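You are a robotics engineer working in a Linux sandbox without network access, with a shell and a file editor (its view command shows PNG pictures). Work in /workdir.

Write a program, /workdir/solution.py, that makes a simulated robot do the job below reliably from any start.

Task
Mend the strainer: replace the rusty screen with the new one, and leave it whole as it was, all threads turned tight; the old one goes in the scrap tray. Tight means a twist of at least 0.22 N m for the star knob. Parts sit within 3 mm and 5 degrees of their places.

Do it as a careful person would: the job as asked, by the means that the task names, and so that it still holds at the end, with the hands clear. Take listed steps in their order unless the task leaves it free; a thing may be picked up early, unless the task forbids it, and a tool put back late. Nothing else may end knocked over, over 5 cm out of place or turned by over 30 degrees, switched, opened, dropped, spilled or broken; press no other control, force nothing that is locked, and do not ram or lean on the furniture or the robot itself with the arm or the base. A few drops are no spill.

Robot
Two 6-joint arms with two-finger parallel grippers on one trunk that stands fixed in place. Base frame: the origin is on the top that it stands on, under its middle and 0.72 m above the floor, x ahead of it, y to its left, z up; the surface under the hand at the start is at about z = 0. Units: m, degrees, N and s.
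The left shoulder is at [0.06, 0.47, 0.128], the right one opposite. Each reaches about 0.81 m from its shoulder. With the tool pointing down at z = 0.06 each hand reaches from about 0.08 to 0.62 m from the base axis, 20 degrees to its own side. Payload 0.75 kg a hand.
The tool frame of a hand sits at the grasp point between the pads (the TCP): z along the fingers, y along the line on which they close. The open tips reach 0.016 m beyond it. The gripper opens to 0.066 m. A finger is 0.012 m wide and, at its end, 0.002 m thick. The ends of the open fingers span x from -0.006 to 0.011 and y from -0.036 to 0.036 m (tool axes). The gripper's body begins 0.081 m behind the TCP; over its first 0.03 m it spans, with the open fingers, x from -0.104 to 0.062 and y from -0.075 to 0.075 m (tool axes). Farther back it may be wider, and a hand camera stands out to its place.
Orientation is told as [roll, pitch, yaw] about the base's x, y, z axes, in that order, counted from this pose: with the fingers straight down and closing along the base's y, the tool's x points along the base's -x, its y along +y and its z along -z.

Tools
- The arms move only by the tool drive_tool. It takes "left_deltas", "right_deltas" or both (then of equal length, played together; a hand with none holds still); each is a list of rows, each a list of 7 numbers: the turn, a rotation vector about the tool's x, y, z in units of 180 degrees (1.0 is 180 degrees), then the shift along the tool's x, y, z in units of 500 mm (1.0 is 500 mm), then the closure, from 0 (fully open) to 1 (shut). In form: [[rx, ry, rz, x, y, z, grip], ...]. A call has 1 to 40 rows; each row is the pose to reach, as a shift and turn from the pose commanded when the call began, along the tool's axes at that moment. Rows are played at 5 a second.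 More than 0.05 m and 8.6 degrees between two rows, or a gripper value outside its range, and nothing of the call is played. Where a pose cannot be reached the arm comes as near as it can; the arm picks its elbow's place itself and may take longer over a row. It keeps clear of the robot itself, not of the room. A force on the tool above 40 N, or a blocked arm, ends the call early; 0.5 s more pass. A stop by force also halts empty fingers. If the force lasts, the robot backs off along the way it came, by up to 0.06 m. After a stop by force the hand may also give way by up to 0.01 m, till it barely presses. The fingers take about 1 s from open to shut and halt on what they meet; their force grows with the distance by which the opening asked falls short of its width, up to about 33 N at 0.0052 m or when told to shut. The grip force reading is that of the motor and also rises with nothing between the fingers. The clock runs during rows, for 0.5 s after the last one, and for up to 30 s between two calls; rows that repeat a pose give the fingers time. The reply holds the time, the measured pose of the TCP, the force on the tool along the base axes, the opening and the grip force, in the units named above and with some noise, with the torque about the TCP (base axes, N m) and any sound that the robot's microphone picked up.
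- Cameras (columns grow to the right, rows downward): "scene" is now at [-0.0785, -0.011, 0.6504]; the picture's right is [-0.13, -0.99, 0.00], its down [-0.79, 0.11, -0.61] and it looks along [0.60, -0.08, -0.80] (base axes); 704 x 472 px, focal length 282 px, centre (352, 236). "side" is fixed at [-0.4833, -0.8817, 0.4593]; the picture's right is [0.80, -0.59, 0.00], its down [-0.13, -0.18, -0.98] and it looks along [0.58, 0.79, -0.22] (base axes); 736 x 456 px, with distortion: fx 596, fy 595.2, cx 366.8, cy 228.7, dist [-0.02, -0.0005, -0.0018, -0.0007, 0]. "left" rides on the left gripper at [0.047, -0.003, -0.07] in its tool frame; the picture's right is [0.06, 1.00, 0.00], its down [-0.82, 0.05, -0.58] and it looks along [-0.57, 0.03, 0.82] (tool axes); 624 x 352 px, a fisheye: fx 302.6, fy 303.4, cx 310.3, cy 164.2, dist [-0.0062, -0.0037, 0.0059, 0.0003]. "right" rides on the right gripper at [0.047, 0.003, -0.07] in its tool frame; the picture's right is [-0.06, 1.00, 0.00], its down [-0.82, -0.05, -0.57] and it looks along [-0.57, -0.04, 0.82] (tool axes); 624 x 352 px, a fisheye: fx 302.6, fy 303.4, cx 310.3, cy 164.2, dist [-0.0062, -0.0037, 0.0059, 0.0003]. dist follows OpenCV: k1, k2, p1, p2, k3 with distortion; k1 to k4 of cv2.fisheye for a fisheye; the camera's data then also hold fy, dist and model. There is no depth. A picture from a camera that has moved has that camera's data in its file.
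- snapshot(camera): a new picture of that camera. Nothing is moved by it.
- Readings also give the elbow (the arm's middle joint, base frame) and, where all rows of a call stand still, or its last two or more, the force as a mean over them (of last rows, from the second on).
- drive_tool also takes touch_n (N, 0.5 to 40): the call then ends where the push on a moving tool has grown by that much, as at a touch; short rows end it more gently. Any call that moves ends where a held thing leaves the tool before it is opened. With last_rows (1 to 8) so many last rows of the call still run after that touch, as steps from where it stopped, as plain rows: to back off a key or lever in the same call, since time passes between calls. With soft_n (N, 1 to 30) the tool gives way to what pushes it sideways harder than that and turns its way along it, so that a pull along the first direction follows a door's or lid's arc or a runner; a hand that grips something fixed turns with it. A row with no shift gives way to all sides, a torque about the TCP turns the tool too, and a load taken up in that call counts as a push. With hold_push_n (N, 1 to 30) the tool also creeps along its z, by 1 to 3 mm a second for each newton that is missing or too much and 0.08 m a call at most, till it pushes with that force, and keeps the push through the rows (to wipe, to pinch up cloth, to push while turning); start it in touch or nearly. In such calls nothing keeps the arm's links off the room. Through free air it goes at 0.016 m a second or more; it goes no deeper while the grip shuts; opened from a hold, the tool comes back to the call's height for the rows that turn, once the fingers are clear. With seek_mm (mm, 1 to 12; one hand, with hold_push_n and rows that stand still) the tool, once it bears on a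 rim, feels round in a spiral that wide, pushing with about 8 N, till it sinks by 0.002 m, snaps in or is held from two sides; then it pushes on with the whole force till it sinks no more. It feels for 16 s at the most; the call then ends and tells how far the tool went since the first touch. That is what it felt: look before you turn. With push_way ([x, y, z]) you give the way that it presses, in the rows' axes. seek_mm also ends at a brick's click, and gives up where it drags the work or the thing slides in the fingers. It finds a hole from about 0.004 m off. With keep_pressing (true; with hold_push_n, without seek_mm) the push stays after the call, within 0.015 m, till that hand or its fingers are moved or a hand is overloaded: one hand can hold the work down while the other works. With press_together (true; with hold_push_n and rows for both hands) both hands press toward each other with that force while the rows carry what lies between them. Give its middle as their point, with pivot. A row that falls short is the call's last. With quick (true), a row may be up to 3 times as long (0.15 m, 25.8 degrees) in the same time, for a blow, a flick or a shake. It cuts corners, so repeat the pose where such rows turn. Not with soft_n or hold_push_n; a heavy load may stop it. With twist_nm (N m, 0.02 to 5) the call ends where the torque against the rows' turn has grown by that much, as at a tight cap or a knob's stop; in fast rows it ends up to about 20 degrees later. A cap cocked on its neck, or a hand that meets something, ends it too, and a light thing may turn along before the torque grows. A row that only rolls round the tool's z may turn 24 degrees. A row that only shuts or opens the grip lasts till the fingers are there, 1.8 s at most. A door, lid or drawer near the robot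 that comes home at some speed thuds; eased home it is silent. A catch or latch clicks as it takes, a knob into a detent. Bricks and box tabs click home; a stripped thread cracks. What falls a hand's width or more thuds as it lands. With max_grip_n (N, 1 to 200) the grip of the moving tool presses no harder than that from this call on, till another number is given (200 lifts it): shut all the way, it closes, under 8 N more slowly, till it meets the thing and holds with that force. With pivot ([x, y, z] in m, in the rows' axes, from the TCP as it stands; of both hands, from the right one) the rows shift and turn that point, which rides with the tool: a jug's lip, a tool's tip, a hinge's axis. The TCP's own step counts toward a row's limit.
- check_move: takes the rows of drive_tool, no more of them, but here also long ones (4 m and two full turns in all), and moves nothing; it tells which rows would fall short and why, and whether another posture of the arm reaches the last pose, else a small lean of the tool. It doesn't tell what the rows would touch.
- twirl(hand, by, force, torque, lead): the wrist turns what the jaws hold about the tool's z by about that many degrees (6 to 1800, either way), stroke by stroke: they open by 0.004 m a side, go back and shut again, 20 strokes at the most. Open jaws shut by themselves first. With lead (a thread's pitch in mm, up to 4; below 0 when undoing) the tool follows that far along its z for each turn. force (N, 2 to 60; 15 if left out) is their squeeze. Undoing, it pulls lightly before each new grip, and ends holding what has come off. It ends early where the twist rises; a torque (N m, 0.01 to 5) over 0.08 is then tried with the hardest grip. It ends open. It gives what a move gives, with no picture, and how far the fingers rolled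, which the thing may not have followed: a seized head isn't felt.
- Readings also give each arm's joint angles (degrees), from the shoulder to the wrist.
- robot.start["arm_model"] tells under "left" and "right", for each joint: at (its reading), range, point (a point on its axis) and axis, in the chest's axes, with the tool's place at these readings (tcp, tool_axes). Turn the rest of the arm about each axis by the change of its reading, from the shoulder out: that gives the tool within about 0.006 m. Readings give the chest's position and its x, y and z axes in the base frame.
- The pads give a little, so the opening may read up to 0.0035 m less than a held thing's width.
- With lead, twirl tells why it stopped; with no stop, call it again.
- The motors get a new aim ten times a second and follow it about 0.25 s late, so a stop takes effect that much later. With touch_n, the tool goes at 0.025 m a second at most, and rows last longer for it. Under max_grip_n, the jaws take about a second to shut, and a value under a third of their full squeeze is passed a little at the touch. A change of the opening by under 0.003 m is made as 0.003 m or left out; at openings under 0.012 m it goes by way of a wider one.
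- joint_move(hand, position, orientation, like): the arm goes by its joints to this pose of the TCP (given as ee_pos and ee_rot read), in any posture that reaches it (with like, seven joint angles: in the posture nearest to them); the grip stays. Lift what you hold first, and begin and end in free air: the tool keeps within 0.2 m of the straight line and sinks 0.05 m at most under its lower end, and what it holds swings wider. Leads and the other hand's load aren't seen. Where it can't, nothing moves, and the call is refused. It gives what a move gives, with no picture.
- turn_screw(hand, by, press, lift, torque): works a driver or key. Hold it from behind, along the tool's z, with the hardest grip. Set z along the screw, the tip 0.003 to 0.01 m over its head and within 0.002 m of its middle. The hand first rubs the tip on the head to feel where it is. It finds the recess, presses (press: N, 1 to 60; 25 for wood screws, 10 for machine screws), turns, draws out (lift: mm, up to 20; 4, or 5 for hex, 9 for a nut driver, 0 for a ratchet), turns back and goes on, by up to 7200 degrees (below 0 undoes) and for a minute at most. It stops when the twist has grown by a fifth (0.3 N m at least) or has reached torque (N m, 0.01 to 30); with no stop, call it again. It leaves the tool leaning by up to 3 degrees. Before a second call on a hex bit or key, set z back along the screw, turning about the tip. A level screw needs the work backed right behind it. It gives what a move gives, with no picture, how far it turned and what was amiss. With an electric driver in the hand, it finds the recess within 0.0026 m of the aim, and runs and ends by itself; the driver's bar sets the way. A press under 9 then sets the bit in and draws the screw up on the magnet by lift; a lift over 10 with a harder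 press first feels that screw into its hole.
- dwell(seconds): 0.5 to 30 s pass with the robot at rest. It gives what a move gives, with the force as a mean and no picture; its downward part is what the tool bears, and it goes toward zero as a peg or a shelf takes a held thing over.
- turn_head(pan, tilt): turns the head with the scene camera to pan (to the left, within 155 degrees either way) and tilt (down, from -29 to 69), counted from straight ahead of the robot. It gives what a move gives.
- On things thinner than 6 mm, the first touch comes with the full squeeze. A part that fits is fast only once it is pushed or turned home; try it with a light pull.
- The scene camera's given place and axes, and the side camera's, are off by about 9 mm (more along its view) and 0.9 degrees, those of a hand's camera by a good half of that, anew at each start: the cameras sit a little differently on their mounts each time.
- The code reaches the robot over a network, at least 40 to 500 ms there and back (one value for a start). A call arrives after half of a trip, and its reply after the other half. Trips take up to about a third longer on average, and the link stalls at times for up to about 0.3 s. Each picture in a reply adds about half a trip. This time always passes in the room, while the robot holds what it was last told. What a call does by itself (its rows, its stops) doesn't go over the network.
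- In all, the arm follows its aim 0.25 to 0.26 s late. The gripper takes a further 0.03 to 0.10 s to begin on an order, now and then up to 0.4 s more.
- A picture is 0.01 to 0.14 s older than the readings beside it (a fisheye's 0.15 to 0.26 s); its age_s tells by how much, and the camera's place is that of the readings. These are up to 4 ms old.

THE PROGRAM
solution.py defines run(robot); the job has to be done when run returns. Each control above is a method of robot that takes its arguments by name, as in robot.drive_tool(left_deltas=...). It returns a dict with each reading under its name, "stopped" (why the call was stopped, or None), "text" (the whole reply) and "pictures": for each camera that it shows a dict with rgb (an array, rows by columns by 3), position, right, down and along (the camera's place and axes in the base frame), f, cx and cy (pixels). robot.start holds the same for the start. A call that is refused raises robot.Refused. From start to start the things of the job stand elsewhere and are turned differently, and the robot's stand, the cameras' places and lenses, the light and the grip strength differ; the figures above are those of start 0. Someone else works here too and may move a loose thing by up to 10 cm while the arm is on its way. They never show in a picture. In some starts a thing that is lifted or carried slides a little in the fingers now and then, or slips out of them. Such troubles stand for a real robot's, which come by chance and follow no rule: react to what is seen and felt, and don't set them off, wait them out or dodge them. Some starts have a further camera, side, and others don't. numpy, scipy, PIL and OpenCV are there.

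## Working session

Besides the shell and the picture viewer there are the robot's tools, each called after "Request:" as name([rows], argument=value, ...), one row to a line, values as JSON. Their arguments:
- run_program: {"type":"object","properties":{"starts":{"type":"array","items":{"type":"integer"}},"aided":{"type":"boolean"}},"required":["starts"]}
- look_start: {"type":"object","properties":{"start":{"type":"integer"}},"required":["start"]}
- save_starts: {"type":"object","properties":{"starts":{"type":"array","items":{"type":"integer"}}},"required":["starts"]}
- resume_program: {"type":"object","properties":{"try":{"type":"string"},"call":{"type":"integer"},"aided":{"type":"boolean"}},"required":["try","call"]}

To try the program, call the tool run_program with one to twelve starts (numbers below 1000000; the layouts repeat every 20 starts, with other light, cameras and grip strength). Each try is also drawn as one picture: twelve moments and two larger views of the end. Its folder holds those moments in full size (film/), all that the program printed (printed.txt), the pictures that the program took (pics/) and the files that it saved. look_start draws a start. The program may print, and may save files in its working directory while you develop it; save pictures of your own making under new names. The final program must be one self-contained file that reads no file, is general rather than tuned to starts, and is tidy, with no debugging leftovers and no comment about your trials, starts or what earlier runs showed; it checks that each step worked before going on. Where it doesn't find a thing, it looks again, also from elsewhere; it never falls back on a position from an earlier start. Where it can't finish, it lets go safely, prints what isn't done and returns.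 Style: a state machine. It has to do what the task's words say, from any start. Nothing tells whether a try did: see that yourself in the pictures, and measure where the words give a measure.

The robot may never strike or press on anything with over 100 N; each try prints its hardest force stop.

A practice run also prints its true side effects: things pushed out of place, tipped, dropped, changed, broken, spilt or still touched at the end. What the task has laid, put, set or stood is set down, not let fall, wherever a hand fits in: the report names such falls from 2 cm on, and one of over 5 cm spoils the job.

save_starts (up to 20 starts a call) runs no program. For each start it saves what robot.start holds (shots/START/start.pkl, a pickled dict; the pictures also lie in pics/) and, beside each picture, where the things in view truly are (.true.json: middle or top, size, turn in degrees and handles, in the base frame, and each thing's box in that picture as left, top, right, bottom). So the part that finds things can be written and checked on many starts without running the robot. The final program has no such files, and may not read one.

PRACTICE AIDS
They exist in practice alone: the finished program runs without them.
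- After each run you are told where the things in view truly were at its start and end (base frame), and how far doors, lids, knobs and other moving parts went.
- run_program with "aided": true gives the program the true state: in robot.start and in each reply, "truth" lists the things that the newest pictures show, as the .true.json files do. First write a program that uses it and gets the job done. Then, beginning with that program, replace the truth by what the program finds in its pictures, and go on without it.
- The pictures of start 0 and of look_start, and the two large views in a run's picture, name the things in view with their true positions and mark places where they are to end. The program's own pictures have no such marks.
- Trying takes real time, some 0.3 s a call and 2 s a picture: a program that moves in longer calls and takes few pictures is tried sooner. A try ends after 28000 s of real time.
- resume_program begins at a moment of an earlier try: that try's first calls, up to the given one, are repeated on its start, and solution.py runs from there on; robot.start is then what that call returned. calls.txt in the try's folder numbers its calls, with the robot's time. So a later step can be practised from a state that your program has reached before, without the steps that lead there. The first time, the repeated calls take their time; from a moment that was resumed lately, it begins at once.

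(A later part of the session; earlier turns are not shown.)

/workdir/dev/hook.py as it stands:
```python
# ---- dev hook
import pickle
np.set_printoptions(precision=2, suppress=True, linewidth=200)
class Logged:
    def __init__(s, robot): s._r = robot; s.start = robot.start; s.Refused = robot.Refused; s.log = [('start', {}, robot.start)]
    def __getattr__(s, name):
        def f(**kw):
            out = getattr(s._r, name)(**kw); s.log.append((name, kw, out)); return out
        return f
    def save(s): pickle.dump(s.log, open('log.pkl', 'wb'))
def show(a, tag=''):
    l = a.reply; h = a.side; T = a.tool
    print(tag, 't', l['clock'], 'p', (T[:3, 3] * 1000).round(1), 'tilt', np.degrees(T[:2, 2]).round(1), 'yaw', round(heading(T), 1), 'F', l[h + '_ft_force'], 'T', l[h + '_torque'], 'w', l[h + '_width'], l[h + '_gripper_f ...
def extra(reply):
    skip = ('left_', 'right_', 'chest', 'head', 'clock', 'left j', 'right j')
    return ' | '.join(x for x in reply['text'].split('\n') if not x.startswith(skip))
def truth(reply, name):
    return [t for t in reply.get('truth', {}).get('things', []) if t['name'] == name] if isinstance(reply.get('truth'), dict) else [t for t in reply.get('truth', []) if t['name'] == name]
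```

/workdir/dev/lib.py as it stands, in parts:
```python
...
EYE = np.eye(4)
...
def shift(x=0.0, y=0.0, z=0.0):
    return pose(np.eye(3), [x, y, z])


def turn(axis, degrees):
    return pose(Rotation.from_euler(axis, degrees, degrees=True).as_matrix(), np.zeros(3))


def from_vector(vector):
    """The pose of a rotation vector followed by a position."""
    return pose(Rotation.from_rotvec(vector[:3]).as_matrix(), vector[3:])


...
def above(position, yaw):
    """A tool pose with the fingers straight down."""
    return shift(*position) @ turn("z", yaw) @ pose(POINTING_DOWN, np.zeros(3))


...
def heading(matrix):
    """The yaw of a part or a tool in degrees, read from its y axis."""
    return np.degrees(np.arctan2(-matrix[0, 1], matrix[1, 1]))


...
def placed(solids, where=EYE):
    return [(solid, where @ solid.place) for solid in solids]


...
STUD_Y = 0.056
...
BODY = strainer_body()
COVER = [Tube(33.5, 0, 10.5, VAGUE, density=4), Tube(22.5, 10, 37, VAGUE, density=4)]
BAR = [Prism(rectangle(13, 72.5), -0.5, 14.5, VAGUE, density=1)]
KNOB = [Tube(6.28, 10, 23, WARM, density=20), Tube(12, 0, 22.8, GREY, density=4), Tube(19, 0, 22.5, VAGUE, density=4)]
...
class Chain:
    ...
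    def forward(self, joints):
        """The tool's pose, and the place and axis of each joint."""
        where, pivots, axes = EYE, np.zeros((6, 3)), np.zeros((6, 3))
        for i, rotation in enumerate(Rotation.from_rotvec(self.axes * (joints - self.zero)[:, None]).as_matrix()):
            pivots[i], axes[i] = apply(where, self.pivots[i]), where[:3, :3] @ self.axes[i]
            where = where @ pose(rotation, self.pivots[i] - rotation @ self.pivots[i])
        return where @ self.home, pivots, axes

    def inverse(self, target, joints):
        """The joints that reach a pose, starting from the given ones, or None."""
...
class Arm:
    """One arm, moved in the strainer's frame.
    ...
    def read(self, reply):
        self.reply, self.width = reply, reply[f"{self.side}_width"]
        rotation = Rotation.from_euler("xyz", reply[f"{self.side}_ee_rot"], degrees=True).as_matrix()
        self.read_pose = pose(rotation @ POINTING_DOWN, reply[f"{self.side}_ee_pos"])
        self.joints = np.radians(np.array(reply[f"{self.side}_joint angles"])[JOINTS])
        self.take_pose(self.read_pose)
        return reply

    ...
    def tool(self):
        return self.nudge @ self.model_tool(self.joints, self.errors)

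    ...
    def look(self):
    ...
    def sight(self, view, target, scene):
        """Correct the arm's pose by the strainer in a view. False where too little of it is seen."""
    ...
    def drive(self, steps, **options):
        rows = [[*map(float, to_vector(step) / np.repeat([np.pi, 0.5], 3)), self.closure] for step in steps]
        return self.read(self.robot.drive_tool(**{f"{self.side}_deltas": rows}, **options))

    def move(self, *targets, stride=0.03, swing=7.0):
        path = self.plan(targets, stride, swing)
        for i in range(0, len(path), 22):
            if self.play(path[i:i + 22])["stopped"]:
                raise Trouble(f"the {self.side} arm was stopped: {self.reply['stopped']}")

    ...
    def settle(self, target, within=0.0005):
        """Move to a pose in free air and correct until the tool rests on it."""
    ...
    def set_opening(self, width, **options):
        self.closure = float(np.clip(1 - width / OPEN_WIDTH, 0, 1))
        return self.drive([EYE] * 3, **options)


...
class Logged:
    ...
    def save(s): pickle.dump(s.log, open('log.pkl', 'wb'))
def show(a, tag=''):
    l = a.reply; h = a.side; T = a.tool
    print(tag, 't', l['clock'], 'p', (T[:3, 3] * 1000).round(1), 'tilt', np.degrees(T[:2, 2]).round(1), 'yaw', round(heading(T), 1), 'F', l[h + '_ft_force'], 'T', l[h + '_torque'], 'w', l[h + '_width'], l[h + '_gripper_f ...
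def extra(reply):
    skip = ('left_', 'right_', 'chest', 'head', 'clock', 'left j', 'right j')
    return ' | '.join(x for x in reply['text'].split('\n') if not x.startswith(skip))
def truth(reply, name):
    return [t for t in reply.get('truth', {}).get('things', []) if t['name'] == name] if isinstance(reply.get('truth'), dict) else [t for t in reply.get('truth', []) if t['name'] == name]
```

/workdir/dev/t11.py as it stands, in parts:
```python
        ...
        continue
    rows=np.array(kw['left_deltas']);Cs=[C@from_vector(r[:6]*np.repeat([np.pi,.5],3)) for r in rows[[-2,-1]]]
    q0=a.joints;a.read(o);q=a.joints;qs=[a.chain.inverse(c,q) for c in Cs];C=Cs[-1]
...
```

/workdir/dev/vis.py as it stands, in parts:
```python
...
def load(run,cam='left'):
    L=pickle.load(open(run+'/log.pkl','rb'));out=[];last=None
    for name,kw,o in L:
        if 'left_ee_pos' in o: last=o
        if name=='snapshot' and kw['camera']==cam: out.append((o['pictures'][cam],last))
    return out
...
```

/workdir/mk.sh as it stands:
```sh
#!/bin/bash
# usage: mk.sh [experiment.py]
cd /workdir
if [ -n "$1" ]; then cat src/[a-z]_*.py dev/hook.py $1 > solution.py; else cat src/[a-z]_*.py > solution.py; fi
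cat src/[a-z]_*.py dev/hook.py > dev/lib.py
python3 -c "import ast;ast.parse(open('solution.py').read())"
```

```bash
cd /workdir && ls view runs/006_start2/pics runs/004_start8/pics | head -100; python3 -c "
import json;print(json.dumps(json.load(open('shots/0/pics/000_scene.true.json')))[:2500])"
```

```text
runs/004_start8/pics:
000_left.json
000_left.png
000_right.json
000_right.png
000_scene.json
000_scene.png
000_side.json
000_side.png
005_left.json
005_left.png
007_left.json
007_left.png
010_left.json
010_left.png
012_left.json
012_left.png
015_left.json
015_left.png
017_left.json
017_left.png
020_left.json
020_left.png
022_left.json
022_left.png
025_left.json
025_left.png
027_left.json
027_left.png
030_left.json
030_left.png
032_left.json
032_left.png
035_left.json
035_left.png
037_left.json
037_left.png
040_left.json
040_left.png
042_left.json
042_left.png
045_left.json
045_left.png
047_left.json
047_left.png
050_left.json
050_left.png
052_left.json
052_left.png
055_left.json
055_left.png
057_left.json
057_left.png
060_left.json
060_left.png
062_left.json
062_left.png
065_left.json
065_left.png
067_left.json
067_left.png
070_left.json
070_left.png
072_left.json
072_left.png
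074_left.json
074_left.png
077_left.json
077_left.png
079_left.json
079_left.png
082_left.json
082_left.png
084_left.json
084_left.png
086_left.json
086_left.png
089_left.json
089_left.png
091_left.json
091_left.png
092_scene.json
092_scene.png

runs/006_start2/pics:
000_left.json
000_left.png
000_right.json
000_right.png
000_scene.json
000_scene.png
000_side.json
000_side.png
002_left.json
002_left.png
013_left.json
013_left.png
023_left.json
023_left.png
034_left.json
{"time_s": 0.0, "things": [{"name": "new screen", "centre": [0.294, 0.133, 0.034], "size": [0.035, 0.035, 0.067], "yaw": -38.0, "tilt": 0, "foot_top_z": [0.0, 0.067], "box": [265, 263, 285, 289]}, {"name": "strainer cover", "centre": [0.2, 0.1, 0.075], "size": [0.064, 0.064, 0.037], "yaw": -90.0, "tilt": 0, "foot_top_z": [0.056, 0.093], "box": [271, 290, 301, 321]}, {"name": "clamp bar", "centre": [0.2, 0.1, 0.1], "size": [0.144, 0.025, 0.014], "yaw": -90.0, "tilt": 0, "foot_top_z": [0.093, 0.107], "box": [246, 290, 318, 310]}, {"name": "star knob", "centre": [0.2, 0.156, 0.118], "size": [0.037, 0.032, 0.023], "yaw": -90.0, "tilt": 0, "foot_top_z": [0.107, 0.13], "box": [242, 287, 262, 307]}, {"name": "star knob", "centre": [0.2, 0.044, 0.118], "size": [0.037, 0.032, 0.023], "yaw": -90.0, "tilt": 0, "foot_top_z": [0.107, 0.13], "box": [300, 281, 318, 301]}, {"name": "scrap tray", "top": [0.29, -0.125, 0.004], "size": [0.144, 0.124], "yaw": -90.0}, {"name": "scrap tray", "centre": [0.29, -0.125, 0.015], "size": [0.15, 0.13, 0.03], "yaw": -90.0, "tilt": 0, "foot_top_z": [0.0, 0.03], "box": [347, 244, 414, 298]}, {"name": "leaflet", "centre": [0.475, 0.19, 0.133], "size": [0.42, 0.193, 0.265], "yaw": -89.0, "tilt": 0, "foot_top_z": [0.0, 0.265], "box": [144, 132, 335, 266]}, {"name": "burner cap", "centre":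 [0.16, -0.26, 0.009], "size": [0.058, 0.058, 0.017], "yaw": -102.0, "tilt": 0, "foot_top_z": [0.0, 0.017], "box": [433, 300, 459, 326]}]}
```

View /workdir/start0/pics/000_scene.png

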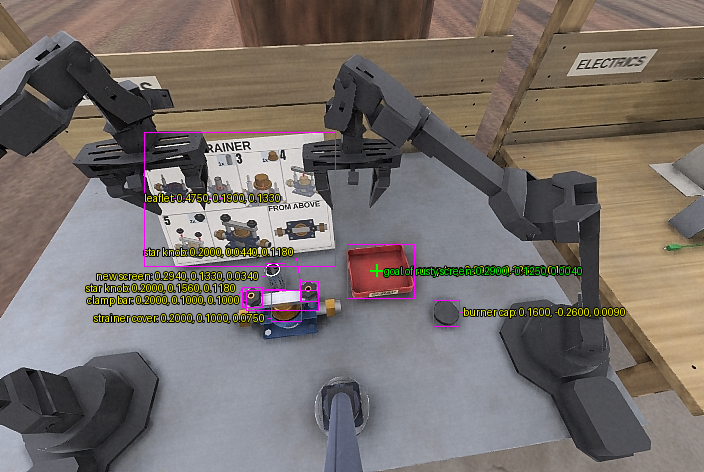

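```bash
cd /workdir && cat dev/mont.py && ls runs/006_start2/pics/*left.png && python3 dev/mont.py view/m1.png 2 1 runs/006_start2/pics/0{13,34,45,56}_left.png
```

```text
import sys,cv2,numpy as np,glob
def mont(files,out,cols=2,scale=1.0,crop=None):
    ims=[]
    for f in files:
        im=cv2.imread(f) if isinstance(f,str) else f
        if crop: im=im[crop[1]:crop[3],crop[0]:crop[2]]
        im=cv2.resize(im,None,fx=scale,fy=scale,interpolation=cv2.INTER_CUBIC if scale>=1 else cv2.INTER_AREA)
        if isinstance(f,str): cv2.putText(im,f.split('/')[-1][:-4],(4,14),0,0.45,(0,255,255),1)
        ims.append(im)
    H=max(i.shape[0] for i in ims);W=max(i.shape[1] for i in ims)
    ims=[cv2.copyMakeBorder(i,0,H-i.shape[0],0,W-i.shape[1],0) for i in ims]
    while len(ims)%cols: ims.append(np.zeros_like(ims[0]))
    cv2.imwrite(out,np.vstack([np.hstack(ims[i:i+cols]) for i in range(0,len(ims),cols)]))
if __name__=='__main__':
    out,cols,scale=sys.argv[1],int(sys.argv[2]),float(sys.argv[3])
    rest=sys.argv[4:];crop=None
    if ',' in rest[0] and '/' not in rest[0]: crop=[int(x) for x in rest[0].split(',')];rest=rest[1:]
    mont(rest,out,cols,scale,crop)
runs/006_start2/pics/000_left.png
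runs/006_start2/pics/002_left.png
runs/006_start2/pics/013_left.png
runs/006_start2/pics/023_left.png
runs/006_start2/pics/034_left.png
runs/006_start2/pics/044_left.png
runs/006_start2/pics/055_left.png[ WARN:0@0.024] global loadsave.cpp:275 findDecoder imread_('runs/006_start2/pics/045_left.png'): can't open/read file: check file path/integrity
Traceback (most recent call last):
  File "/workdir/dev/mont.py", line 18, in <module>
    mont(rest,out,cols,scale,crop)
    ~~~~^^^^^^^^^^^^^^^^^^^^^^^^^^
  File "/workdir/dev/mont.py", line 7, in mont
    im=cv2.resize(im,None,fx=scale,fy=scale,interpolation=cv2.INTER_CUBIC if scale>=1 else cv2.INTER_AREA)
cv2.error: OpenCV(4.12.0) /io/opencv/modules/imgproc/src/resize.cpp:4208: error: (-215:Assertion failed) !ssize.empty() in function 'resize'
```

```bash
cd /workdir && python3 dev/mont.py view/m1.png 2 1.2 runs/006_start2/pics/0{13,34,44,55}_left.png; cat runs/006_start2/printed.txt | head -50
```

```text
moved t 4.2 p [-29.6  -0.8 214.7] tilt [0.6 1. ] yaw 0.0 F [0.4, 3.3, -1.0] T [-0.19, 0.06, -0.02] w 0.066 0.1 
True 164 0.91 corr [-0.36 -0.69 -2.41 -1.1   7.92 -1.21] nudge [-0.  0.  0.]
    [-1.03  1.07 -0.42] [ 0.32 -0.28  0.1 ]
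    [0.06 0.51 0.69] [-0.29  0.11  0.09]
    [ 0.28 -0.79  0.18] [0.11 0.12 0.09]
    [ 0.46  0.51 -0.91] [-0.29  0.11  0.1 ]
   down [ 0.69 -0.61  0.1 ] [ 0.13 -0.29 -0.39]
   down [-1.22 -0.36 -1.13] [ 0.11  0.22 -0.08]
moved t 19.2 p [  1.9  79.7 200.7] tilt [0.  0.1] yaw -90.2 F [0.9, -7.6, 4.0] T [0.21, 0.07, 0.0] w 0.066 0.0 
True 198 0.92 corr [ 0.14  0.27 -0.08 -1.45  0.67  0.49] nudge [-0.03 -0.31 -0.06]
    [-0.96 -0.44 -0.02] [0.11 0.13 0.08]
    [-0.08  1.06 -0.45] [ 0.02 -0.17  0.09]
    [-0.28  0.59  1.86] [ 0.12 -0.07 -0.02]
    [ 0.34 -0.94 -0.51] [-0.29  0.01 -0.02]
   down [-0.38 -0.68  0.26] [ 0.23 -0.17  0.1 ]
   down [-0.16  0.55 -0.63] [-0.19  0.01  0.01]
moved t 33.3 p [ 30.4   1.7 190.4] tilt [-0.   0.2] yaw -149.7 F [-0.4, 4.7, -3.1] T [-0.05, 0.0, 0.01] w 0.066 0.0 
True 145 0.94 corr [-0.    0.07 -0.05 -0.63 -0.59  0.27] nudge [-0.28  0.09 -0.24]
    [ 0.46 -1.23  0.34] [ 0.25 -0.27  0.13]
    [ 1.07 -0.65 -1.94] [0.13 0.13 0.13]
    [-0.8   0.06 -1.84] [0.32 0.14 0.13]
    [-0.61 -0.43 -0.26] [-0.07  0.02 -0.07]
   down [-0.51 -0.36  1.03] [-0.17  0.02 -0.06]
   down [-0.73  0.81  1.12] [ 0.04 -0.28 -0.04]
moved t 49.3 p [-19.2 -29.5 181.9] tilt [ 0.3 -0.2] yaw -30.2 F [-0.7, 5.7, -4.2] T [-0.11, -0.08, 0.01] w 0.066 0.1 
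True 109 0.93 corr [ 0.    0.1   0.02 -0.76  0.46 -0.24] nudge [ 0.26  0.1  -0.05]
    [-0.16 -0.05 -0.26] [ 0.2   0.04 -0.14]
    [-0.25 -1.16  0.07] [-0.1   0.02  0.05]
    [-0.06 -1.16 -0.94] [ 0.   -0.07  0.06]
    [-0.15  0.93 -3.42] [-0.41  0.11  0.06]
   down [ 0.33 -0.17  1.76] [-0.    0.03 -0.24]
   down [ 0.41 -0.29  1.54] [ 0.21 -0.15  0.18]
moved t 62.3 p [ -0.9  56.9 164.7] tilt [-0.  0.] yaw -59.8 F [1.2, -5.1, 0.5] T [-0.01, 0.08, -0.01] w 0.066 0.0 
True 126 0.93 corr [-0.05 -0.04  0.02 -0.08 -0.41 -0.17] nudge [-0.03 -0.06  0.11]
    [-0.16 -0.1   0.17] [ 0.38 -0.05  0.36]
    [ 0.37 -0.01  0.4 ] [-0.12 -0.19 -0.25]
    [0.14 0.   0.28] [ 0.27  0.03 -0.15]
    [0.37 0.09 0.2 ] [-0.12 -0.19  0.05]
   down [-0.55  0.47 -0.01] [0.17 0.13 0.16]
   down [ 0.45 -1.38  0.54] [-0.33  0.01  0.07]
moved t 76.5 p [ -0.1 -56.1 164.6] tilt [-0.2  0.1] yaw -119.8 F [-0.3, -1.4, 1.7] T [0.21, 0.06, -0.04] w 0.066 0.1 
True 68 1.0 corr [ 0.07  0.01  0.13 -0.55 -0.34 -0.09] nudge [-0.27 -0.27  0.03]
    [-0.18 -0.67  0.19] [0.08 0.04 0.01]
    [ 0.22  1.12 -3.5 ] [0.17 0.25 0.02]
    [ 0.32 -1.07  1.08] [-0.22 -0.07  0.01]
    [-0.48  0.43 -0.82] [ 0.18  0.05 -0.08]
   down [-0.2  -0.19  1.27] [-0.   -0.16  0.43]
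   down [-0.21  1.18  1.07] [-0.02 -0.07 -0.16]
0.9791666666666666 [ 0.14 -0.56  0.27 -0.73  0.99  2.9  -0.02  0.1  -0.24] [-1.85  2.31 -0.66] [-0.03 -0.12 -0.33] [-3.78 -3.4  -4.63]
```

View /workdir/view/m1.png

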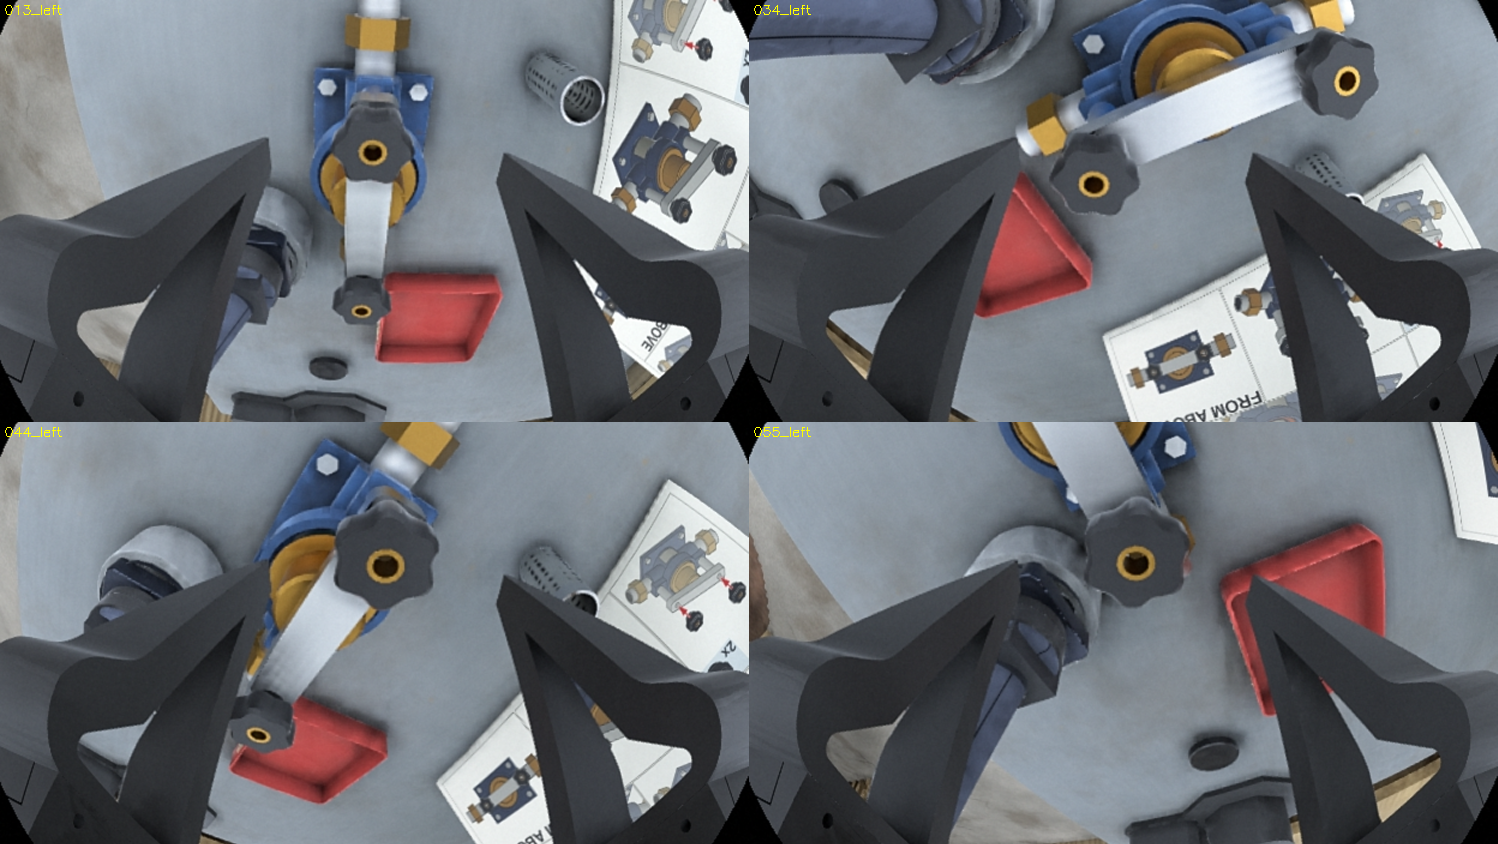

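```bash
cd /workdir && cat > dev/e7.py <<'EOF'
def run(robot):
    robot = Logged(robot)
    try:
        c = truth(robot.start, 'strainer cover')[0]['centre']
        a = Arm(robot, 'left', shift(-c[0] + 0.005, -c[1] - 0.005))
        knobs = [k for y in (-STUD_Y, STUD_Y) for k in placed(KNOB, shift(0, y, 0.107))]
        rest = placed(COVER, shift(z=0.056)) + placed(BAR, shift(z=0.093))
        for p, yaw in (((-0.03, 0.0, 0.22), 0), ((0.03, 0, 0.19), -150), ((0, 0.08, 0.2), -90), ((0, 0.056, 0.16), -90)):
            a.move(above(p, yaw)); v = a.look(); print(a.sight(v, placed(BODY) + knobs, rest))
        a.set_opening(0.05)
        a.settle(above((0, 0.056, 0.135), -90)); show(a, 'over')
        a.move(above((0, 0.056, 0.127), -90), stride=0.004); show(a, 'down')
        v = a.look(); print(a.sight(v, placed(BODY) + knobs, rest)); show(a, 'seen')
        a.set_opening(0, max_grip_n=30); show(a, 'grip'); print(extra(a.reply))
        a.look()
        for i in range(8):
            r = a.read(robot.twirl(hand='left', by=-360, force=25, lead=-1.25)); show(a, 'twirl'); print(extra(r))
            p = robot.snapshot(camera='left'); print([(t['centre'], t['yaw']) for t in truth(p, 'star knob')])
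            if 'off' in extra(r): break
    finally:
        robot.save()
EOF
./mk.sh dev/e7.py
```

```text
(no output)
```

Request:
run_program(starts=[8], aided=true)

```text
start 8: the program ran to its end; ended at 198 s after 36 calls; force stops 0; side effects: st knob0 is still touched; picture: runs/008_start8/film.png
truly, at the start (base frame, m): new screen middle [0.232, 0.284, 0.034], turned 98.0 degrees; strainer cover middle [0.2, 0.0, 0.075], turned -90.0 degrees; clamp bar middle [0.2, 0.0, 0.1], turned -90.0 degrees; star knob middle [0.2, 0.056, 0.118], turned -90.0 degrees; star knob middle [0.2, -0.056, 0.118], turned -90.0 degrees; scrap tray top [0.29, -0.225, 0.004], turned -90.0 degrees; scrap tray middle [0.29, -0.225, 0.015], turned -90.0 degrees; leaflet middle [0.494, 0.037, 0.133], turned -93.0 degrees; burner cap middle [0.16, -0.36, 0.009], turned -102.0 degrees
truly, at the end (base frame, m): new screen middle [0.232, 0.284, 0.034], turned 98.0 degrees; strainer cover middle [0.2, 0.0, 0.075], turned -90.0 degrees; clamp bar middle [0.201, 0.0, 0.1], turned -91.0 degrees; star knob middle [0.2, 0.056, 0.121], turned -138.0 degrees; star knob middle [0.2, -0.056, 0.118], turned -90.0 degrees; scrap tray top [0.29, -0.225, 0.004], turned -90.0 degrees; scrap tray middle [0.29, -0.225, 0.015], turned -90.0 degrees; leaflet middle [0.494, 0.037, 0.133], turned -93.0 degrees; burner cap middle [0.16, -0.36, 0.009], turned -102.0 degrees
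0.05 0.1 
True
seen t 31.2 p [ -0.1  55.6 127.2] tilt [-0.  -0.2] yaw -90.0 F [-1.9, 5.6, -2.5] T [-0.22, -0.05, 0.01] w 0.05 0.1 
grip t 33.2 p [  0.2  56.7 127.1] tilt [-0.1 -0.1] yaw -90.0 F [1.2, -2.1, 1.1] T [0.34, -0.01, -0.04] w 0.031 33.8 

twirl t 114.2 p [ -0.8  56.1 123.2] tilt [0.6 0.3] yaw 28.3 F [-0.3, 0.1, -0.7] T [-0.16, -0.07, 0.02] w 0.066 0.1 
fingers rolled: -360.0 | strokes: 6
[([0.2, 0.056, 0.12], -93.0), ([0.2, -0.056, 0.118], -90.0)]
twirl t 183.0 p [-29.1  49.1 115.9] tilt [-1.2 -0.5] yaw 12.8 F [-1.0, -6.2, 0.7] T [0.1, 0.04, -0.02] w 0.0 25.8 the grip shut on nothing
fingers rolled: -281.0 | strokes: 5 | stopped: the grip shut on nothing
[([0.2, 0.056, 0.121], -138.0), ([0.2, -0.056, 0.118], -90.0)]
twirl t 185.4 p [-29.1  49.2 115.9] tilt [-1.2 -0.5] yaw 12.8 F [-1.4, -5.9, 1.4] T [0.07, 0.05, -0.05] w 0.0 26.1 the jaws are shut, and hold nothing
fingers rolled: 0.0 | strokes: 0 | stopped: the jaws are shut, and hold nothing
[([0.2, 0.056, 0.121], -138.0), ([0.2, -0.056, 0.118], -90.0)]
twirl t 187.9 p [-29.2  49.3 115.9] tilt [-1.2 -0.5] yaw 12.8 F [-1.3, -4.1, 0.8] T [0.06, 0.0, -0.05] w 0.0 25.6 the jaws are shut, and hold nothing
fingers rolled: 0.0 | strokes: 0 | stopped: the jaws are shut, and hold nothing
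[([0.2, 0.056, 0.121], -138.0), ([0.2, -0.056, 0.118], -90.0)]
twirl t 190.3 p [-29.2  49.4 115.9] tilt [-1.2 -0.5] yaw 12.8 F [-1.3, -3.2, 0.2] T [0.06, 0.02, -0.03] w 0.0 26.3 the jaws are shut, and hold nothing
fingers rolled: 0.0 | strokes: 0 | stopped: the jaws are shut, and hold nothing
[([0.2, 0.056, 0.121], -138.0), ([0.2, -0.056, 0.118], -90.0)]
twirl t 192.7 p [-29.2  49.4 116. ] tilt [-1.2 -0.5] yaw 12.7 F [-1.7, -3.1, 0.0] T [0.0, 0.01, 0.04] w 0.0 25.1 the jaws are shut, and hold nothing
fingers rolled: 0.0 | strokes: 0 | stopped: the jaws are shut, and hold nothing
[([0.2, 0.056, 0.121], -138.0), ([0.2, -0.056, 0.118], -90.0)]
twirl t 195.1 p [-29.2  49.5 116. ] tilt [-1.2 -0.5] yaw 12.7 F [-1.3, -2.9, 1.2] T [0.02, -0.03, -0.03] w 0.0 25.8 the jaws are shut, and hold nothing
fingers rolled: 0.0 | strokes: 0 | stopped: the jaws are shut, and hold nothing
[([0.2, 0.056, 0.121], -138.0), ([0.2, -0.056, 0.118], -90.0)]
twirl t 197.6 p [-29.2  49.5 116. ] tilt [-1.2 -0.5] yaw 12.7 F [-1.0, -3.6, -0.2] T [0.03, -0.01, -0.03] w 0.0 25.6 the jaws are shut, and hold nothing
fingers rolled: 0.0 | strokes: 0 | stopped: the jaws are shut, and hold nothing
[([0.2, 0.056, 0.121], -138.0), ([0.2, -0.056, 0.118], -90.0)]
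```

```bash
cd /workdir && cat runs/008_start8/calls.txt | cut -c1-150 | tail -28; ls runs/008_start8/pics/*left.png; python3 dev/mont.py view/m1.png 2 1.2 $(ls runs/008_start8/pics/*left.png | sed -n 6,9p); python3 -c "
import pickle
l=pickle.load(open('runs/008_start8/log.pkl','rb'))
print(l[0][2]['arm_model']['left']['range'])
print([x[2]['text'] for x in l if x[0]=='twirl'][0])"
```

```text
9 17.2 s drive_tool
10 19.1 s drive_tool
11 20.8 s drive_tool
12 22.4 s drive_tool
13 24.1 s drive_tool
14 25.8 s drive_tool
15 27.6 s drive_tool
16 29.3 s drive_tool
17 31.2 s drive_tool
18 31.4 s snapshot
19 33.2 s drive_tool
20 33.4 s snapshot
21 114.2 s twirl
22 114.3 s snapshot
23 183.0 s twirl
24 183.2 s snapshot
25 185.4 s twirl
26 185.6 s snapshot
27 187.9 s twirl
28 188.1 s snapshot
29 190.3 s twirl
30 190.4 s snapshot
31 192.7 s twirl
32 192.9 s snapshot
33 195.1 s twirl
34 195.3 s snapshot
35 197.6 s twirl
36 197.8 s snapshot
runs/008_start8/pics/000_left.png
runs/008_start8/pics/002_left.png
runs/008_start8/pics/005_left.png
runs/008_start8/pics/007_left.png
runs/008_start8/pics/010_left.png
runs/008_start8/pics/023_left.png
runs/008_start8/pics/025_left.png
runs/008_start8/pics/028_left.png
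runs/008_start8/pics/031_left.png
runs/008_start8/pics/033_left.png
runs/008_start8/pics/035_left.png
runs/008_start8/pics/037_left.png
runs/008_start8/pics/040_left.png
runs/008_start8/pics/042_left.png
runs/008_start8/pics/044_left.png
[[-175.0, 175.0], [-104.0, 70.0], [0.0, 0.0], [2.0, 178.0], [-175.0, 175.0], [-105.0, 126.0], [-175.0, 175.0]]
clock: 114.2
left_ee_pos: [0.2029, 0.0636, 0.1244]
left_ee_rot: [2.3, 0.5, 26.8]
left_ft_force: [-0.3, 0.1, -0.7]
left_mean force: [-0.41, 1.14, -1.16]
left_torque: [-0.16, -0.07, 0.02]
left_width: 0.066
left_gripper_force: 0.1
left_joint angles: [70.3, 17.6, 0.0, 86.3, 0.8, 78.4, 96.9]
left_elbow: [0.11, 0.3311, 0.3959]
right_ee_pos: [0.3183, -0.1563, 0.2803]
right_ee_rot: [-0.6, 0.6, 0.1]
right_ft_force: [0.7, -0.4, 0.3]
right_mean force: [-0.15, 0.01, 0.2]
right_torque: [0.02, 0.03, 0.0]
right_width: 0.066
right_gripper_force: 0.0
right_joint angles: [50.5, 11.4, 0.0, 65.2, 0.1, 104.3, 50.4]
right_elbow: [0.1351, -0.379, 0.41]
chest position: [0.0, 0.0001, 0.1279]
chest axes: [[1.0, 0.0, 0.0], [0.0, 1.0, 0.0], [0.0, 0.0, 1.0]]
head pan, tilt: [-6.7, 50.2]
fingers rolled: -360.0
strokes: 6
```

View /workdir/view/m1.png

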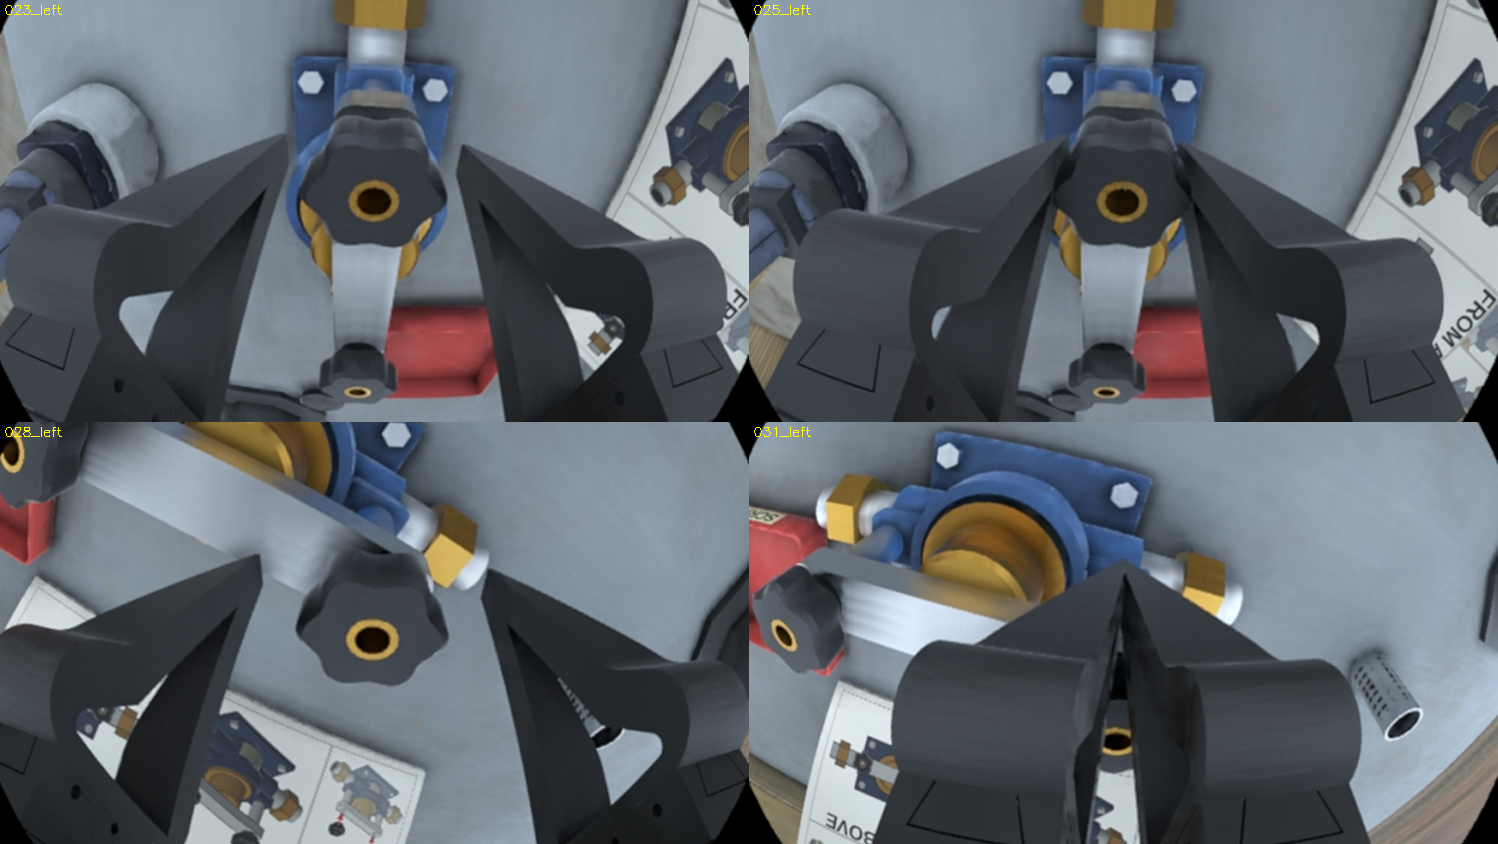

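```bash
cd /workdir
cat dev/t11.py; cat > dev/t12.py <<'EOF'
import sys; sys.path.insert(0,'dev')
from lib import *
log=pickle.load(open(sys.argv[1],'rb'))
class R: start=log[0][2]
a=Arm(R,'left',EYE)
cmd=None
for name,kw,out in log[1:]:
    if name=='snapshot': continue
    prev=a.read_pose
    a.read(out)
    T,piv,ax=a.chain.forward(a.joints)
    J=np.vstack([np.cross(ax,T[:3,3]-piv).T,ax.T])
    F=np.r_[out.get('left_mean force',out['left_ft_force']),out['left_torque']]
    tau=J.T@F
    if cmd is None: cmd=log[0][2]; a0=Arm(R,'left',EYE); cmd=a0.read_pose
    if name=='drive_tool':
        r=np.array(kw['left_deltas'][-1]); cmd=cmd@from_vector(r[:6]*np.repeat([np.pi,.5],3))
    q=a.chain.inverse(cmd,a.joints)
    print(name[:5],len(kw.get('left_deltas',[])),'p',(T[:3,3]*1000).round(1),'cmd-p',((cmd-T)[:3,3]*1000).round(1),'dq',np.degrees(q-a.joints),'tau',tau)
EOF
python3 dev/t12.py runs/007_start2/log.pkl
```

```text
from lib import *
import sys
L=pickle.load(open(sys.argv[1]+'/log.pkl','rb'))
class R: start=L[0][2]
a=Arm(R,'left',EYE);C=a.read_pose.copy();q=a.joints
for name,kw,o in L[1:int(sys.argv[2])]:
    if name!='drive_tool':
        if name=='snapshot':
            a.take_pose(camera_pose(o['pictures']['left'])@inv(a.told_mount));print('snap',np.degrees(a.joints-q)[:5])
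        continue
    rows=np.array(kw['left_deltas']);Cs=[C@from_vector(r[:6]*np.repeat([np.pi,.5],3)) for r in rows[[-2,-1]]]
    q0=a.joints;a.read(o);q=a.joints;qs=[a.chain.inverse(c,q) for c in Cs];C=Cs[-1]
    print(len(rows),'moved',np.degrees(q-q0)[:5],'peak-q',np.degrees(qs[0]-q)[:5],'end-q',np.degrees(qs[1]-q)[:5],o['left_ft_force'])
drive 16 p [200.3 100.7 215.6] cmd-p [-0.3 -0.7  4.4] dq [-0.3  -0.54 -0.14  0.75 -0.27 -0.4 ] tau [-0.29  0.03  1.48 -0.09  1.05 -0.02]
drive 5 p [199.8  97.9 217.2] cmd-p [-0.1  1.5  7.2] dq [-0.34 -1.03 -0.01  0.54 -0.05 -0.13] tau [-0.2   0.15 -0.72 -0.16 -0.69  0.02]
dwell 0 p [199.8  98.  217.2] cmd-p [-0.1  1.4  7.2] dq [-0.33 -1.01 -0.04  0.54 -0.05 -0.12] tau [ 0.11  0.01 -0.83  0.02 -0.72 -0.  ]
dwell 0 p [199.8  98.  217.2] cmd-p [-0.1  1.4  7.2] dq [-0.33 -1.01 -0.04  0.54 -0.05 -0.12] tau [ 0.04 -0.11 -0.9  -0.01 -0.66  0.03]
dwell 0 p [199.8  98.1 217.3] cmd-p [-0.1  1.3  7.1] dq [-0.33 -0.99 -0.04  0.54 -0.06 -0.12] tau [ 0.06 -0.03 -0.85 -0.03 -0.65 -0.01]
dwell 0 p [199.8  98.2 217.3] cmd-p [-0.1  1.2  7.1] dq [-0.32 -0.97 -0.07  0.54 -0.06 -0.11] tau [ 0.07  0.03 -0.79  0.01 -0.64 -0.  ]
drive 1 p [199.7  98.2 217.3] cmd-p [0.  1.2 7.1] dq [-0.34 -0.97 -0.08  0.54 -0.05 -0.12] tau [ 0.12  0.01 -0.77  0.01 -0.63 -0.  ]
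drive 1 p [199.7  98.2 217.3] cmd-p [0.  1.2 7.1] dq [-0.34 -0.97 -0.08  0.54 -0.05 -0.12] tau [ 0.11  0.07 -0.7   0.05 -0.58  0.05]
drive 1 p [199.7  98.3 217.4] cmd-p [0.  1.1 7. ] dq [-0.33 -0.95 -0.08  0.54 -0.07 -0.12] tau [-0.07  0.11 -0.62 -0.07 -0.54  0.05]
drive 1 p [199.7  98.3 217.4] cmd-p [0.  1.1 7. ] dq [-0.33 -0.95 -0.08  0.54 -0.07 -0.12] tau [ 0.11 -0.01 -0.92  0.04 -0.73 -0.01]
drive 1 p [199.7  98.4 217.4] cmd-p [0. 1. 7.] dq [-0.32 -0.93 -0.11  0.54 -0.06 -0.11] tau [ 0.04  0.1  -0.68 -0.02 -0.6  -0.01]
drive 1 p [199.7  98.4 217.4] cmd-p [0. 1. 7.] dq [-0.32 -0.93 -0.11  0.54 -0.06 -0.11] tau [ 0.07  0.03 -0.83  0.07 -0.68  0.04]
drive 8 p [199.6  98.4 217.4] cmd-p [0.1 1.  7. ] dq [-0.34 -0.92 -0.12  0.54 -0.06 -0.13] tau [ 0.12  0.15 -0.57  0.05 -0.56  0.01]
drive 8 p [199.6  98.5 217.5] cmd-p [0.1 0.9 6.9] dq [-0.33 -0.9  -0.12  0.54 -0.07 -0.12] tau [ 0.03  0.06 -0.65 -0.03 -0.57 -0.02]
drive 8 p [199.6  98.6 217.6] cmd-p [0.1 0.8 6.8] dq [-0.28 -0.87 -0.14  0.44 -0.06 -0.07] tau [ 0.06  0.17 -0.43 -0.01 -0.42 -0.  ]
drive 8 p [199.5  98.7 217.6] cmd-p [0.2 0.7 6.8] dq [-0.29 -0.85 -0.18  0.44 -0.06 -0.08] tau [ 0.05  0.22 -0.38 -0.04 -0.41 -0.01]
dwell 0 p [199.5  98.7 217.7] cmd-p [0.2 0.7 6.7] dq [-0.29 -0.85 -0.16  0.44 -0.08 -0.08] tau [-0.1   0.05 -0.44 -0.08 -0.37 -0.  ]
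dwell 0 p [199.5  98.7 217.7] cmd-p [0.2 0.7 6.7] dq [-0.29 -0.85 -0.16  0.44 -0.08 -0.08] tau [ 0.04  0.13 -0.36 -0.04 -0.32  0.01]
dwell 0 p [199.5  98.8 217.8] cmd-p [0.2 0.6 6.6] dq [-0.28 -0.83 -0.16  0.44 -0.09 -0.07] tau [-0.    0.08 -0.37  0.02 -0.35  0.05]
drive 4 p [196.7 105.1 213.3] cmd-p [-2.  3. 11.] dq [-0.14 -1.99  0.48  0.51 -0.4   0.06] tau [-0.16 -0.19 -3.25 -0.11 -2.07 -0.02]
drive 4 p [198.9 100.1 222.4] cmd-p [ 0.8 -0.7  2. ] dq [-0.3  -0.07 -0.29  0.45 -0.02 -0.09] tau [-0.03  0.93  3.07 -0.02  1.59  0.06]
drive 4 p [196.8 105.3 212.3] cmd-p [-2.1  2.8 12. ] dq [-0.12 -1.96  0.26  0.51 -0.2   0.09] tau [-0.09 -0.24 -3.17 -0.03 -2.01  0.05]
drive 4 p [198.9 100.9 221.3] cmd-p [ 0.8 -1.5  3.1] dq [-0.25  0.01 -0.61  0.43  0.12  0.06] tau [0.23 1.09 3.06 0.11 1.5  0.02]
drive 4 p [196.7 106.  213.4] cmd-p [-2.   2.1 10.9] dq [-0.1  -1.83  0.28  0.51 -0.36  0.21] tau [ 0.05 -0.2  -3.18 -0.01 -2.04  0.  ]
drive 4 p [198.9 101.3 221.6] cmd-p [ 0.8 -1.9  2.8] dq [-0.23  0.09 -0.65  0.43  0.08  0.08] tau [0.19 0.94 2.95 0.09 1.5  0.01]
drive 4 p [196.9 106.7 213.6] cmd-p [-2.2  1.4 10.7] dq [-0.04 -1.71  0.17  0.51 -0.37  0.27] tau [ 0.09 -0.19 -3.15  0.   -1.98 -0.02]
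drive 4 p [199.  101.6 222.7] cmd-p [ 0.7 -2.2  1.7] dq [-0.21  0.2  -0.59  0.45  0.01  0.1 ] tau [-0.01  0.88  3.07 -0.04  1.6  -0.02]
```

```bash
cd /workdir && cat > dev/e8.py <<'EOF'
def roll(a, yaw, step=20, **kw):
    d = heading(a.tool) - yaw
    d = d if abs(d) > 1e-3 else 1e-3
    n = int(np.ceil(abs(d) / step))
    return a.drive([turn('z', d * (i + 1) / n) for i in range(n)], **kw)
def run(robot):
    robot = Logged(robot)
    try:
        c = truth(robot.start, 'strainer cover')[0]['centre']
        a = Arm(robot, 'left', shift(-c[0] + 0.005, -c[1] - 0.005))
        knobs = [k for y in (-STUD_Y, STUD_Y) for k in placed(KNOB, shift(0, y, 0.107))]
        rest = placed(COVER, shift(z=0.056)) + placed(BAR, shift(z=0.093))
        for p, yaw in (((-0.03, 0.0, 0.22), 0), ((0.03, 0, 0.19), -150), ((0, 0.08, 0.2), -90), ((0, 0.056, 0.16), -90)):
            a.move(above(p, yaw)); v = a.look(); print(a.sight(v, placed(BODY) + knobs, rest))
        a.set_opening(0.046)
        a.settle(above((0, 0.056, 0.135), -90)); show(a, 'over')
        z = 0.127
        for i in range(30):
            e = a.settle(above((0, 0.056, z), -90), within=0.001); show(a, 'at')
            a.set_opening(0, max_grip_n=30); show(a, '  grip')
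            z0 = a.tool[2, 3]
            roll(a, 90); show(a, '  rolled')
            a.drive([shift(z=-0.005), shift(z=-0.01), shift(z=-0.014)]); show(a, '  pulled'); print('  ', extra(a.reply), [(t['centre'], t['yaw']) for t in truth(a.reply, 'star knob')])
            if a.tool[2, 3] - z0 > 0.004: break
            a.drive([shift(z=0.007), shift(z=0.014)])
            a.set_opening(0.046)
            roll(a, -90)
            z += 0.00125 / 2
        a.look()
        a.move(above((0, 0.056, 0.17), 90)); a.look()
        a.move(above((0, 0.086, 0.17), 0)); a.look()
    finally:
        robot.save()
EOF
./mk.sh dev/e8.py
```

```text
(no output)
```

Request:
run_program(starts=[8], aided=true)

```text
start 8: the program ran to its end; ended at 239 s after 134 calls; force stops 0; side effects: st knob0 is still touched; picture: runs/009_start8/film.png
truly, at the start (base frame, m): new screen middle [0.232, 0.284, 0.034], turned 98.0 degrees; strainer cover middle [0.2, 0.0, 0.075], turned -90.0 degrees; clamp bar middle [0.2, 0.0, 0.1], turned -90.0 degrees; star knob middle [0.2, 0.056, 0.118], turned -90.0 degrees; star knob middle [0.2, -0.056, 0.118], turned -90.0 degrees; scrap tray top [0.29, -0.225, 0.004], turned -90.0 degrees; scrap tray middle [0.29, -0.225, 0.015], turned -90.0 degrees; leaflet middle [0.494, 0.037, 0.133], turned -93.0 degrees; burner cap middle [0.16, -0.36, 0.009], turned -102.0 degrees
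truly, at the end (base frame, m): new screen middle [0.232, 0.284, 0.034], turned 98.0 degrees; strainer cover middle [0.2, 0.0, 0.075], turned -90.0 degrees; clamp bar middle [0.2, 0.0, 0.1], turned -90.0 degrees; star knob middle [0.202, 0.086, 0.163], turned 0.0 degrees; star knob middle [0.2, -0.056, 0.118], turned -90.0 degrees; scrap tray top [0.29, -0.225, 0.004], turned -90.0 degrees; scrap tray middle [0.29, -0.225, 0.015], turned -90.0 degrees; leaflet middle [0.494, 0.037, 0.133], turned -93.0 degrees; burner cap middle [0.16, -0.36, 0.009], turned -102.0 degrees
0.25, 0.0] w 0.0308 33.1 
  rolled t 170.0 p [  0.2  57.4 133.1] tilt [-0.1  0.3] yaw 89.2 F [1.4, -3.3, 7.5] T [0.29, -0.05, -0.06] w 0.0308 32.8 
  pulled t 171.3 p [  0.1  57.3 133.2] tilt [-0.2  0.7] yaw 89.7 F [-2.3, 7.4, -25.4] T [-0.27, -0.22, -0.05] w 0.0308 32.8 
    [([0.2, 0.056, 0.124], 90.0), ([0.2, -0.056, 0.118], -90.0)]
at t 183.6 p [ -0.3  56.  132.4] tilt [0.1 0. ] yaw -89.9 F [1.0, -5.2, 1.8] T [0.16, 0.15, 0.02] w 0.0458 0.1 
  grip t 185.3 p [  0.2  55.9 132.4] tilt [ 0.  -0.1] yaw -89.9 F [1.3, -5.0, 2.1] T [0.23, 0.0, 0.01] w 0.0308 32.9 
  rolled t 187.7 p [  0.3  56.8 133.1] tilt [0.  0.1] yaw 89.1 F [-0.2, -0.4, 4.3] T [-0.21, -0.39, -0.03] w 0.0308 32.4 
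  pulled t 189.0 p [  0.3  56.8 133.5] tilt [-0.3  0.9] yaw 89.5 F [-3.2, 3.8, -24.5] T [-0.24, -0.19, -0.07] w 0.0308 32.6 
    [([0.2, 0.056, 0.125], -90.0), ([0.2, -0.056, 0.118], -90.0)]
at t 197.9 p [  0.2  55.3 133.6] tilt [ 0.3 -0.2] yaw -90.0 F [1.7, -6.9, 2.2] T [0.21, 0.02, 0.02] w 0.0458 0.2 
  grip t 199.6 p [ -0.2  55.1 133.4] tilt [ 0.2 -0.3] yaw -89.9 F [1.0, -4.3, 3.4] T [0.21, -0.04, 0.0] w 0.0308 33.1 
  rolled t 202.1 p [  0.3  57.8 133.8] tilt [0.1 0.4] yaw 89.3 F [-0.4, 2.2, 5.0] T [0.07, -0.14, -0.11] w 0.0308 33.1 
  pulled t 203.3 p [  0.2  57.7 134. ] tilt [-0.1  1. ] yaw 89.8 F [-2.6, 8.8, -23.7] T [-0.26, -0.12, -0.03] w 0.0308 33.3 
    [([0.2, 0.056, 0.125], 90.0), ([0.2, -0.056, 0.118], -90.0)]
at t 212.2 p [  0.2  56.1 133.2] tilt [0.1 0.1] yaw -89.9 F [-0.4, 0.6, -0.4] T [-0.19, -0.03, 0.0] w 0.0458 0.1 
  grip t 213.8 p [ -0.2  55.8 133. ] tilt [0. 0.] yaw -89.9 F [1.0, -5.4, 4.6] T [0.25, 0.03, 0.01] w 0.0308 33.5 
  rolled t 216.3 p [  0.1  57.1 133.3] tilt [0.1 0.3] yaw 89.0 F [0.9, -3.6, 4.8] T [0.19, -0.27, -0.08] w 0.0308 32.9 
  pulled t 217.6 p [  0.1  57.  133.5] tilt [-0.3  1.1] yaw 89.5 F [-1.4, 4.8, -24.6] T [-0.27, -0.21, -0.08] w 0.0308 32.6 
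    [([0.2, 0.056, 0.126], -91.0), ([0.2, -0.056, 0.118], -90.0)]
at t 226.4 p [  0.1  56.2 134.3] tilt [0.  0.1] yaw -90.1 F [-0.7, 1.2, -2.7] T [-0.16, -0.12, 0.04] w 0.0458 0.1 
  grip t 228.1 p [ -0.   56.5 134.5] tilt [0.  0.1] yaw -90.2 F [1.4, -5.0, 2.6] T [0.32, 0.16, -0.03] w 0.031 32.9 
  rolled t 230.7 p [  0.1  55.9 134.5] tilt [0.1 0. ] yaw 89.7 F [2.7, -6.5, 1.3] T [0.08, 0.08, -0.01] w 0.031 33.1 
  pulled t 232.0 p [ -0.1  56.9 142.5] tilt [-0.2  0.7] yaw 90.1 F [-0.2, 2.3, -5.5] T [-0.2, -0.04, 0.02] w 0.031 33.4 
    [([0.2, 0.057, 0.134], 90.0), ([0.2, -0.056, 0.118], -90.0)]
```

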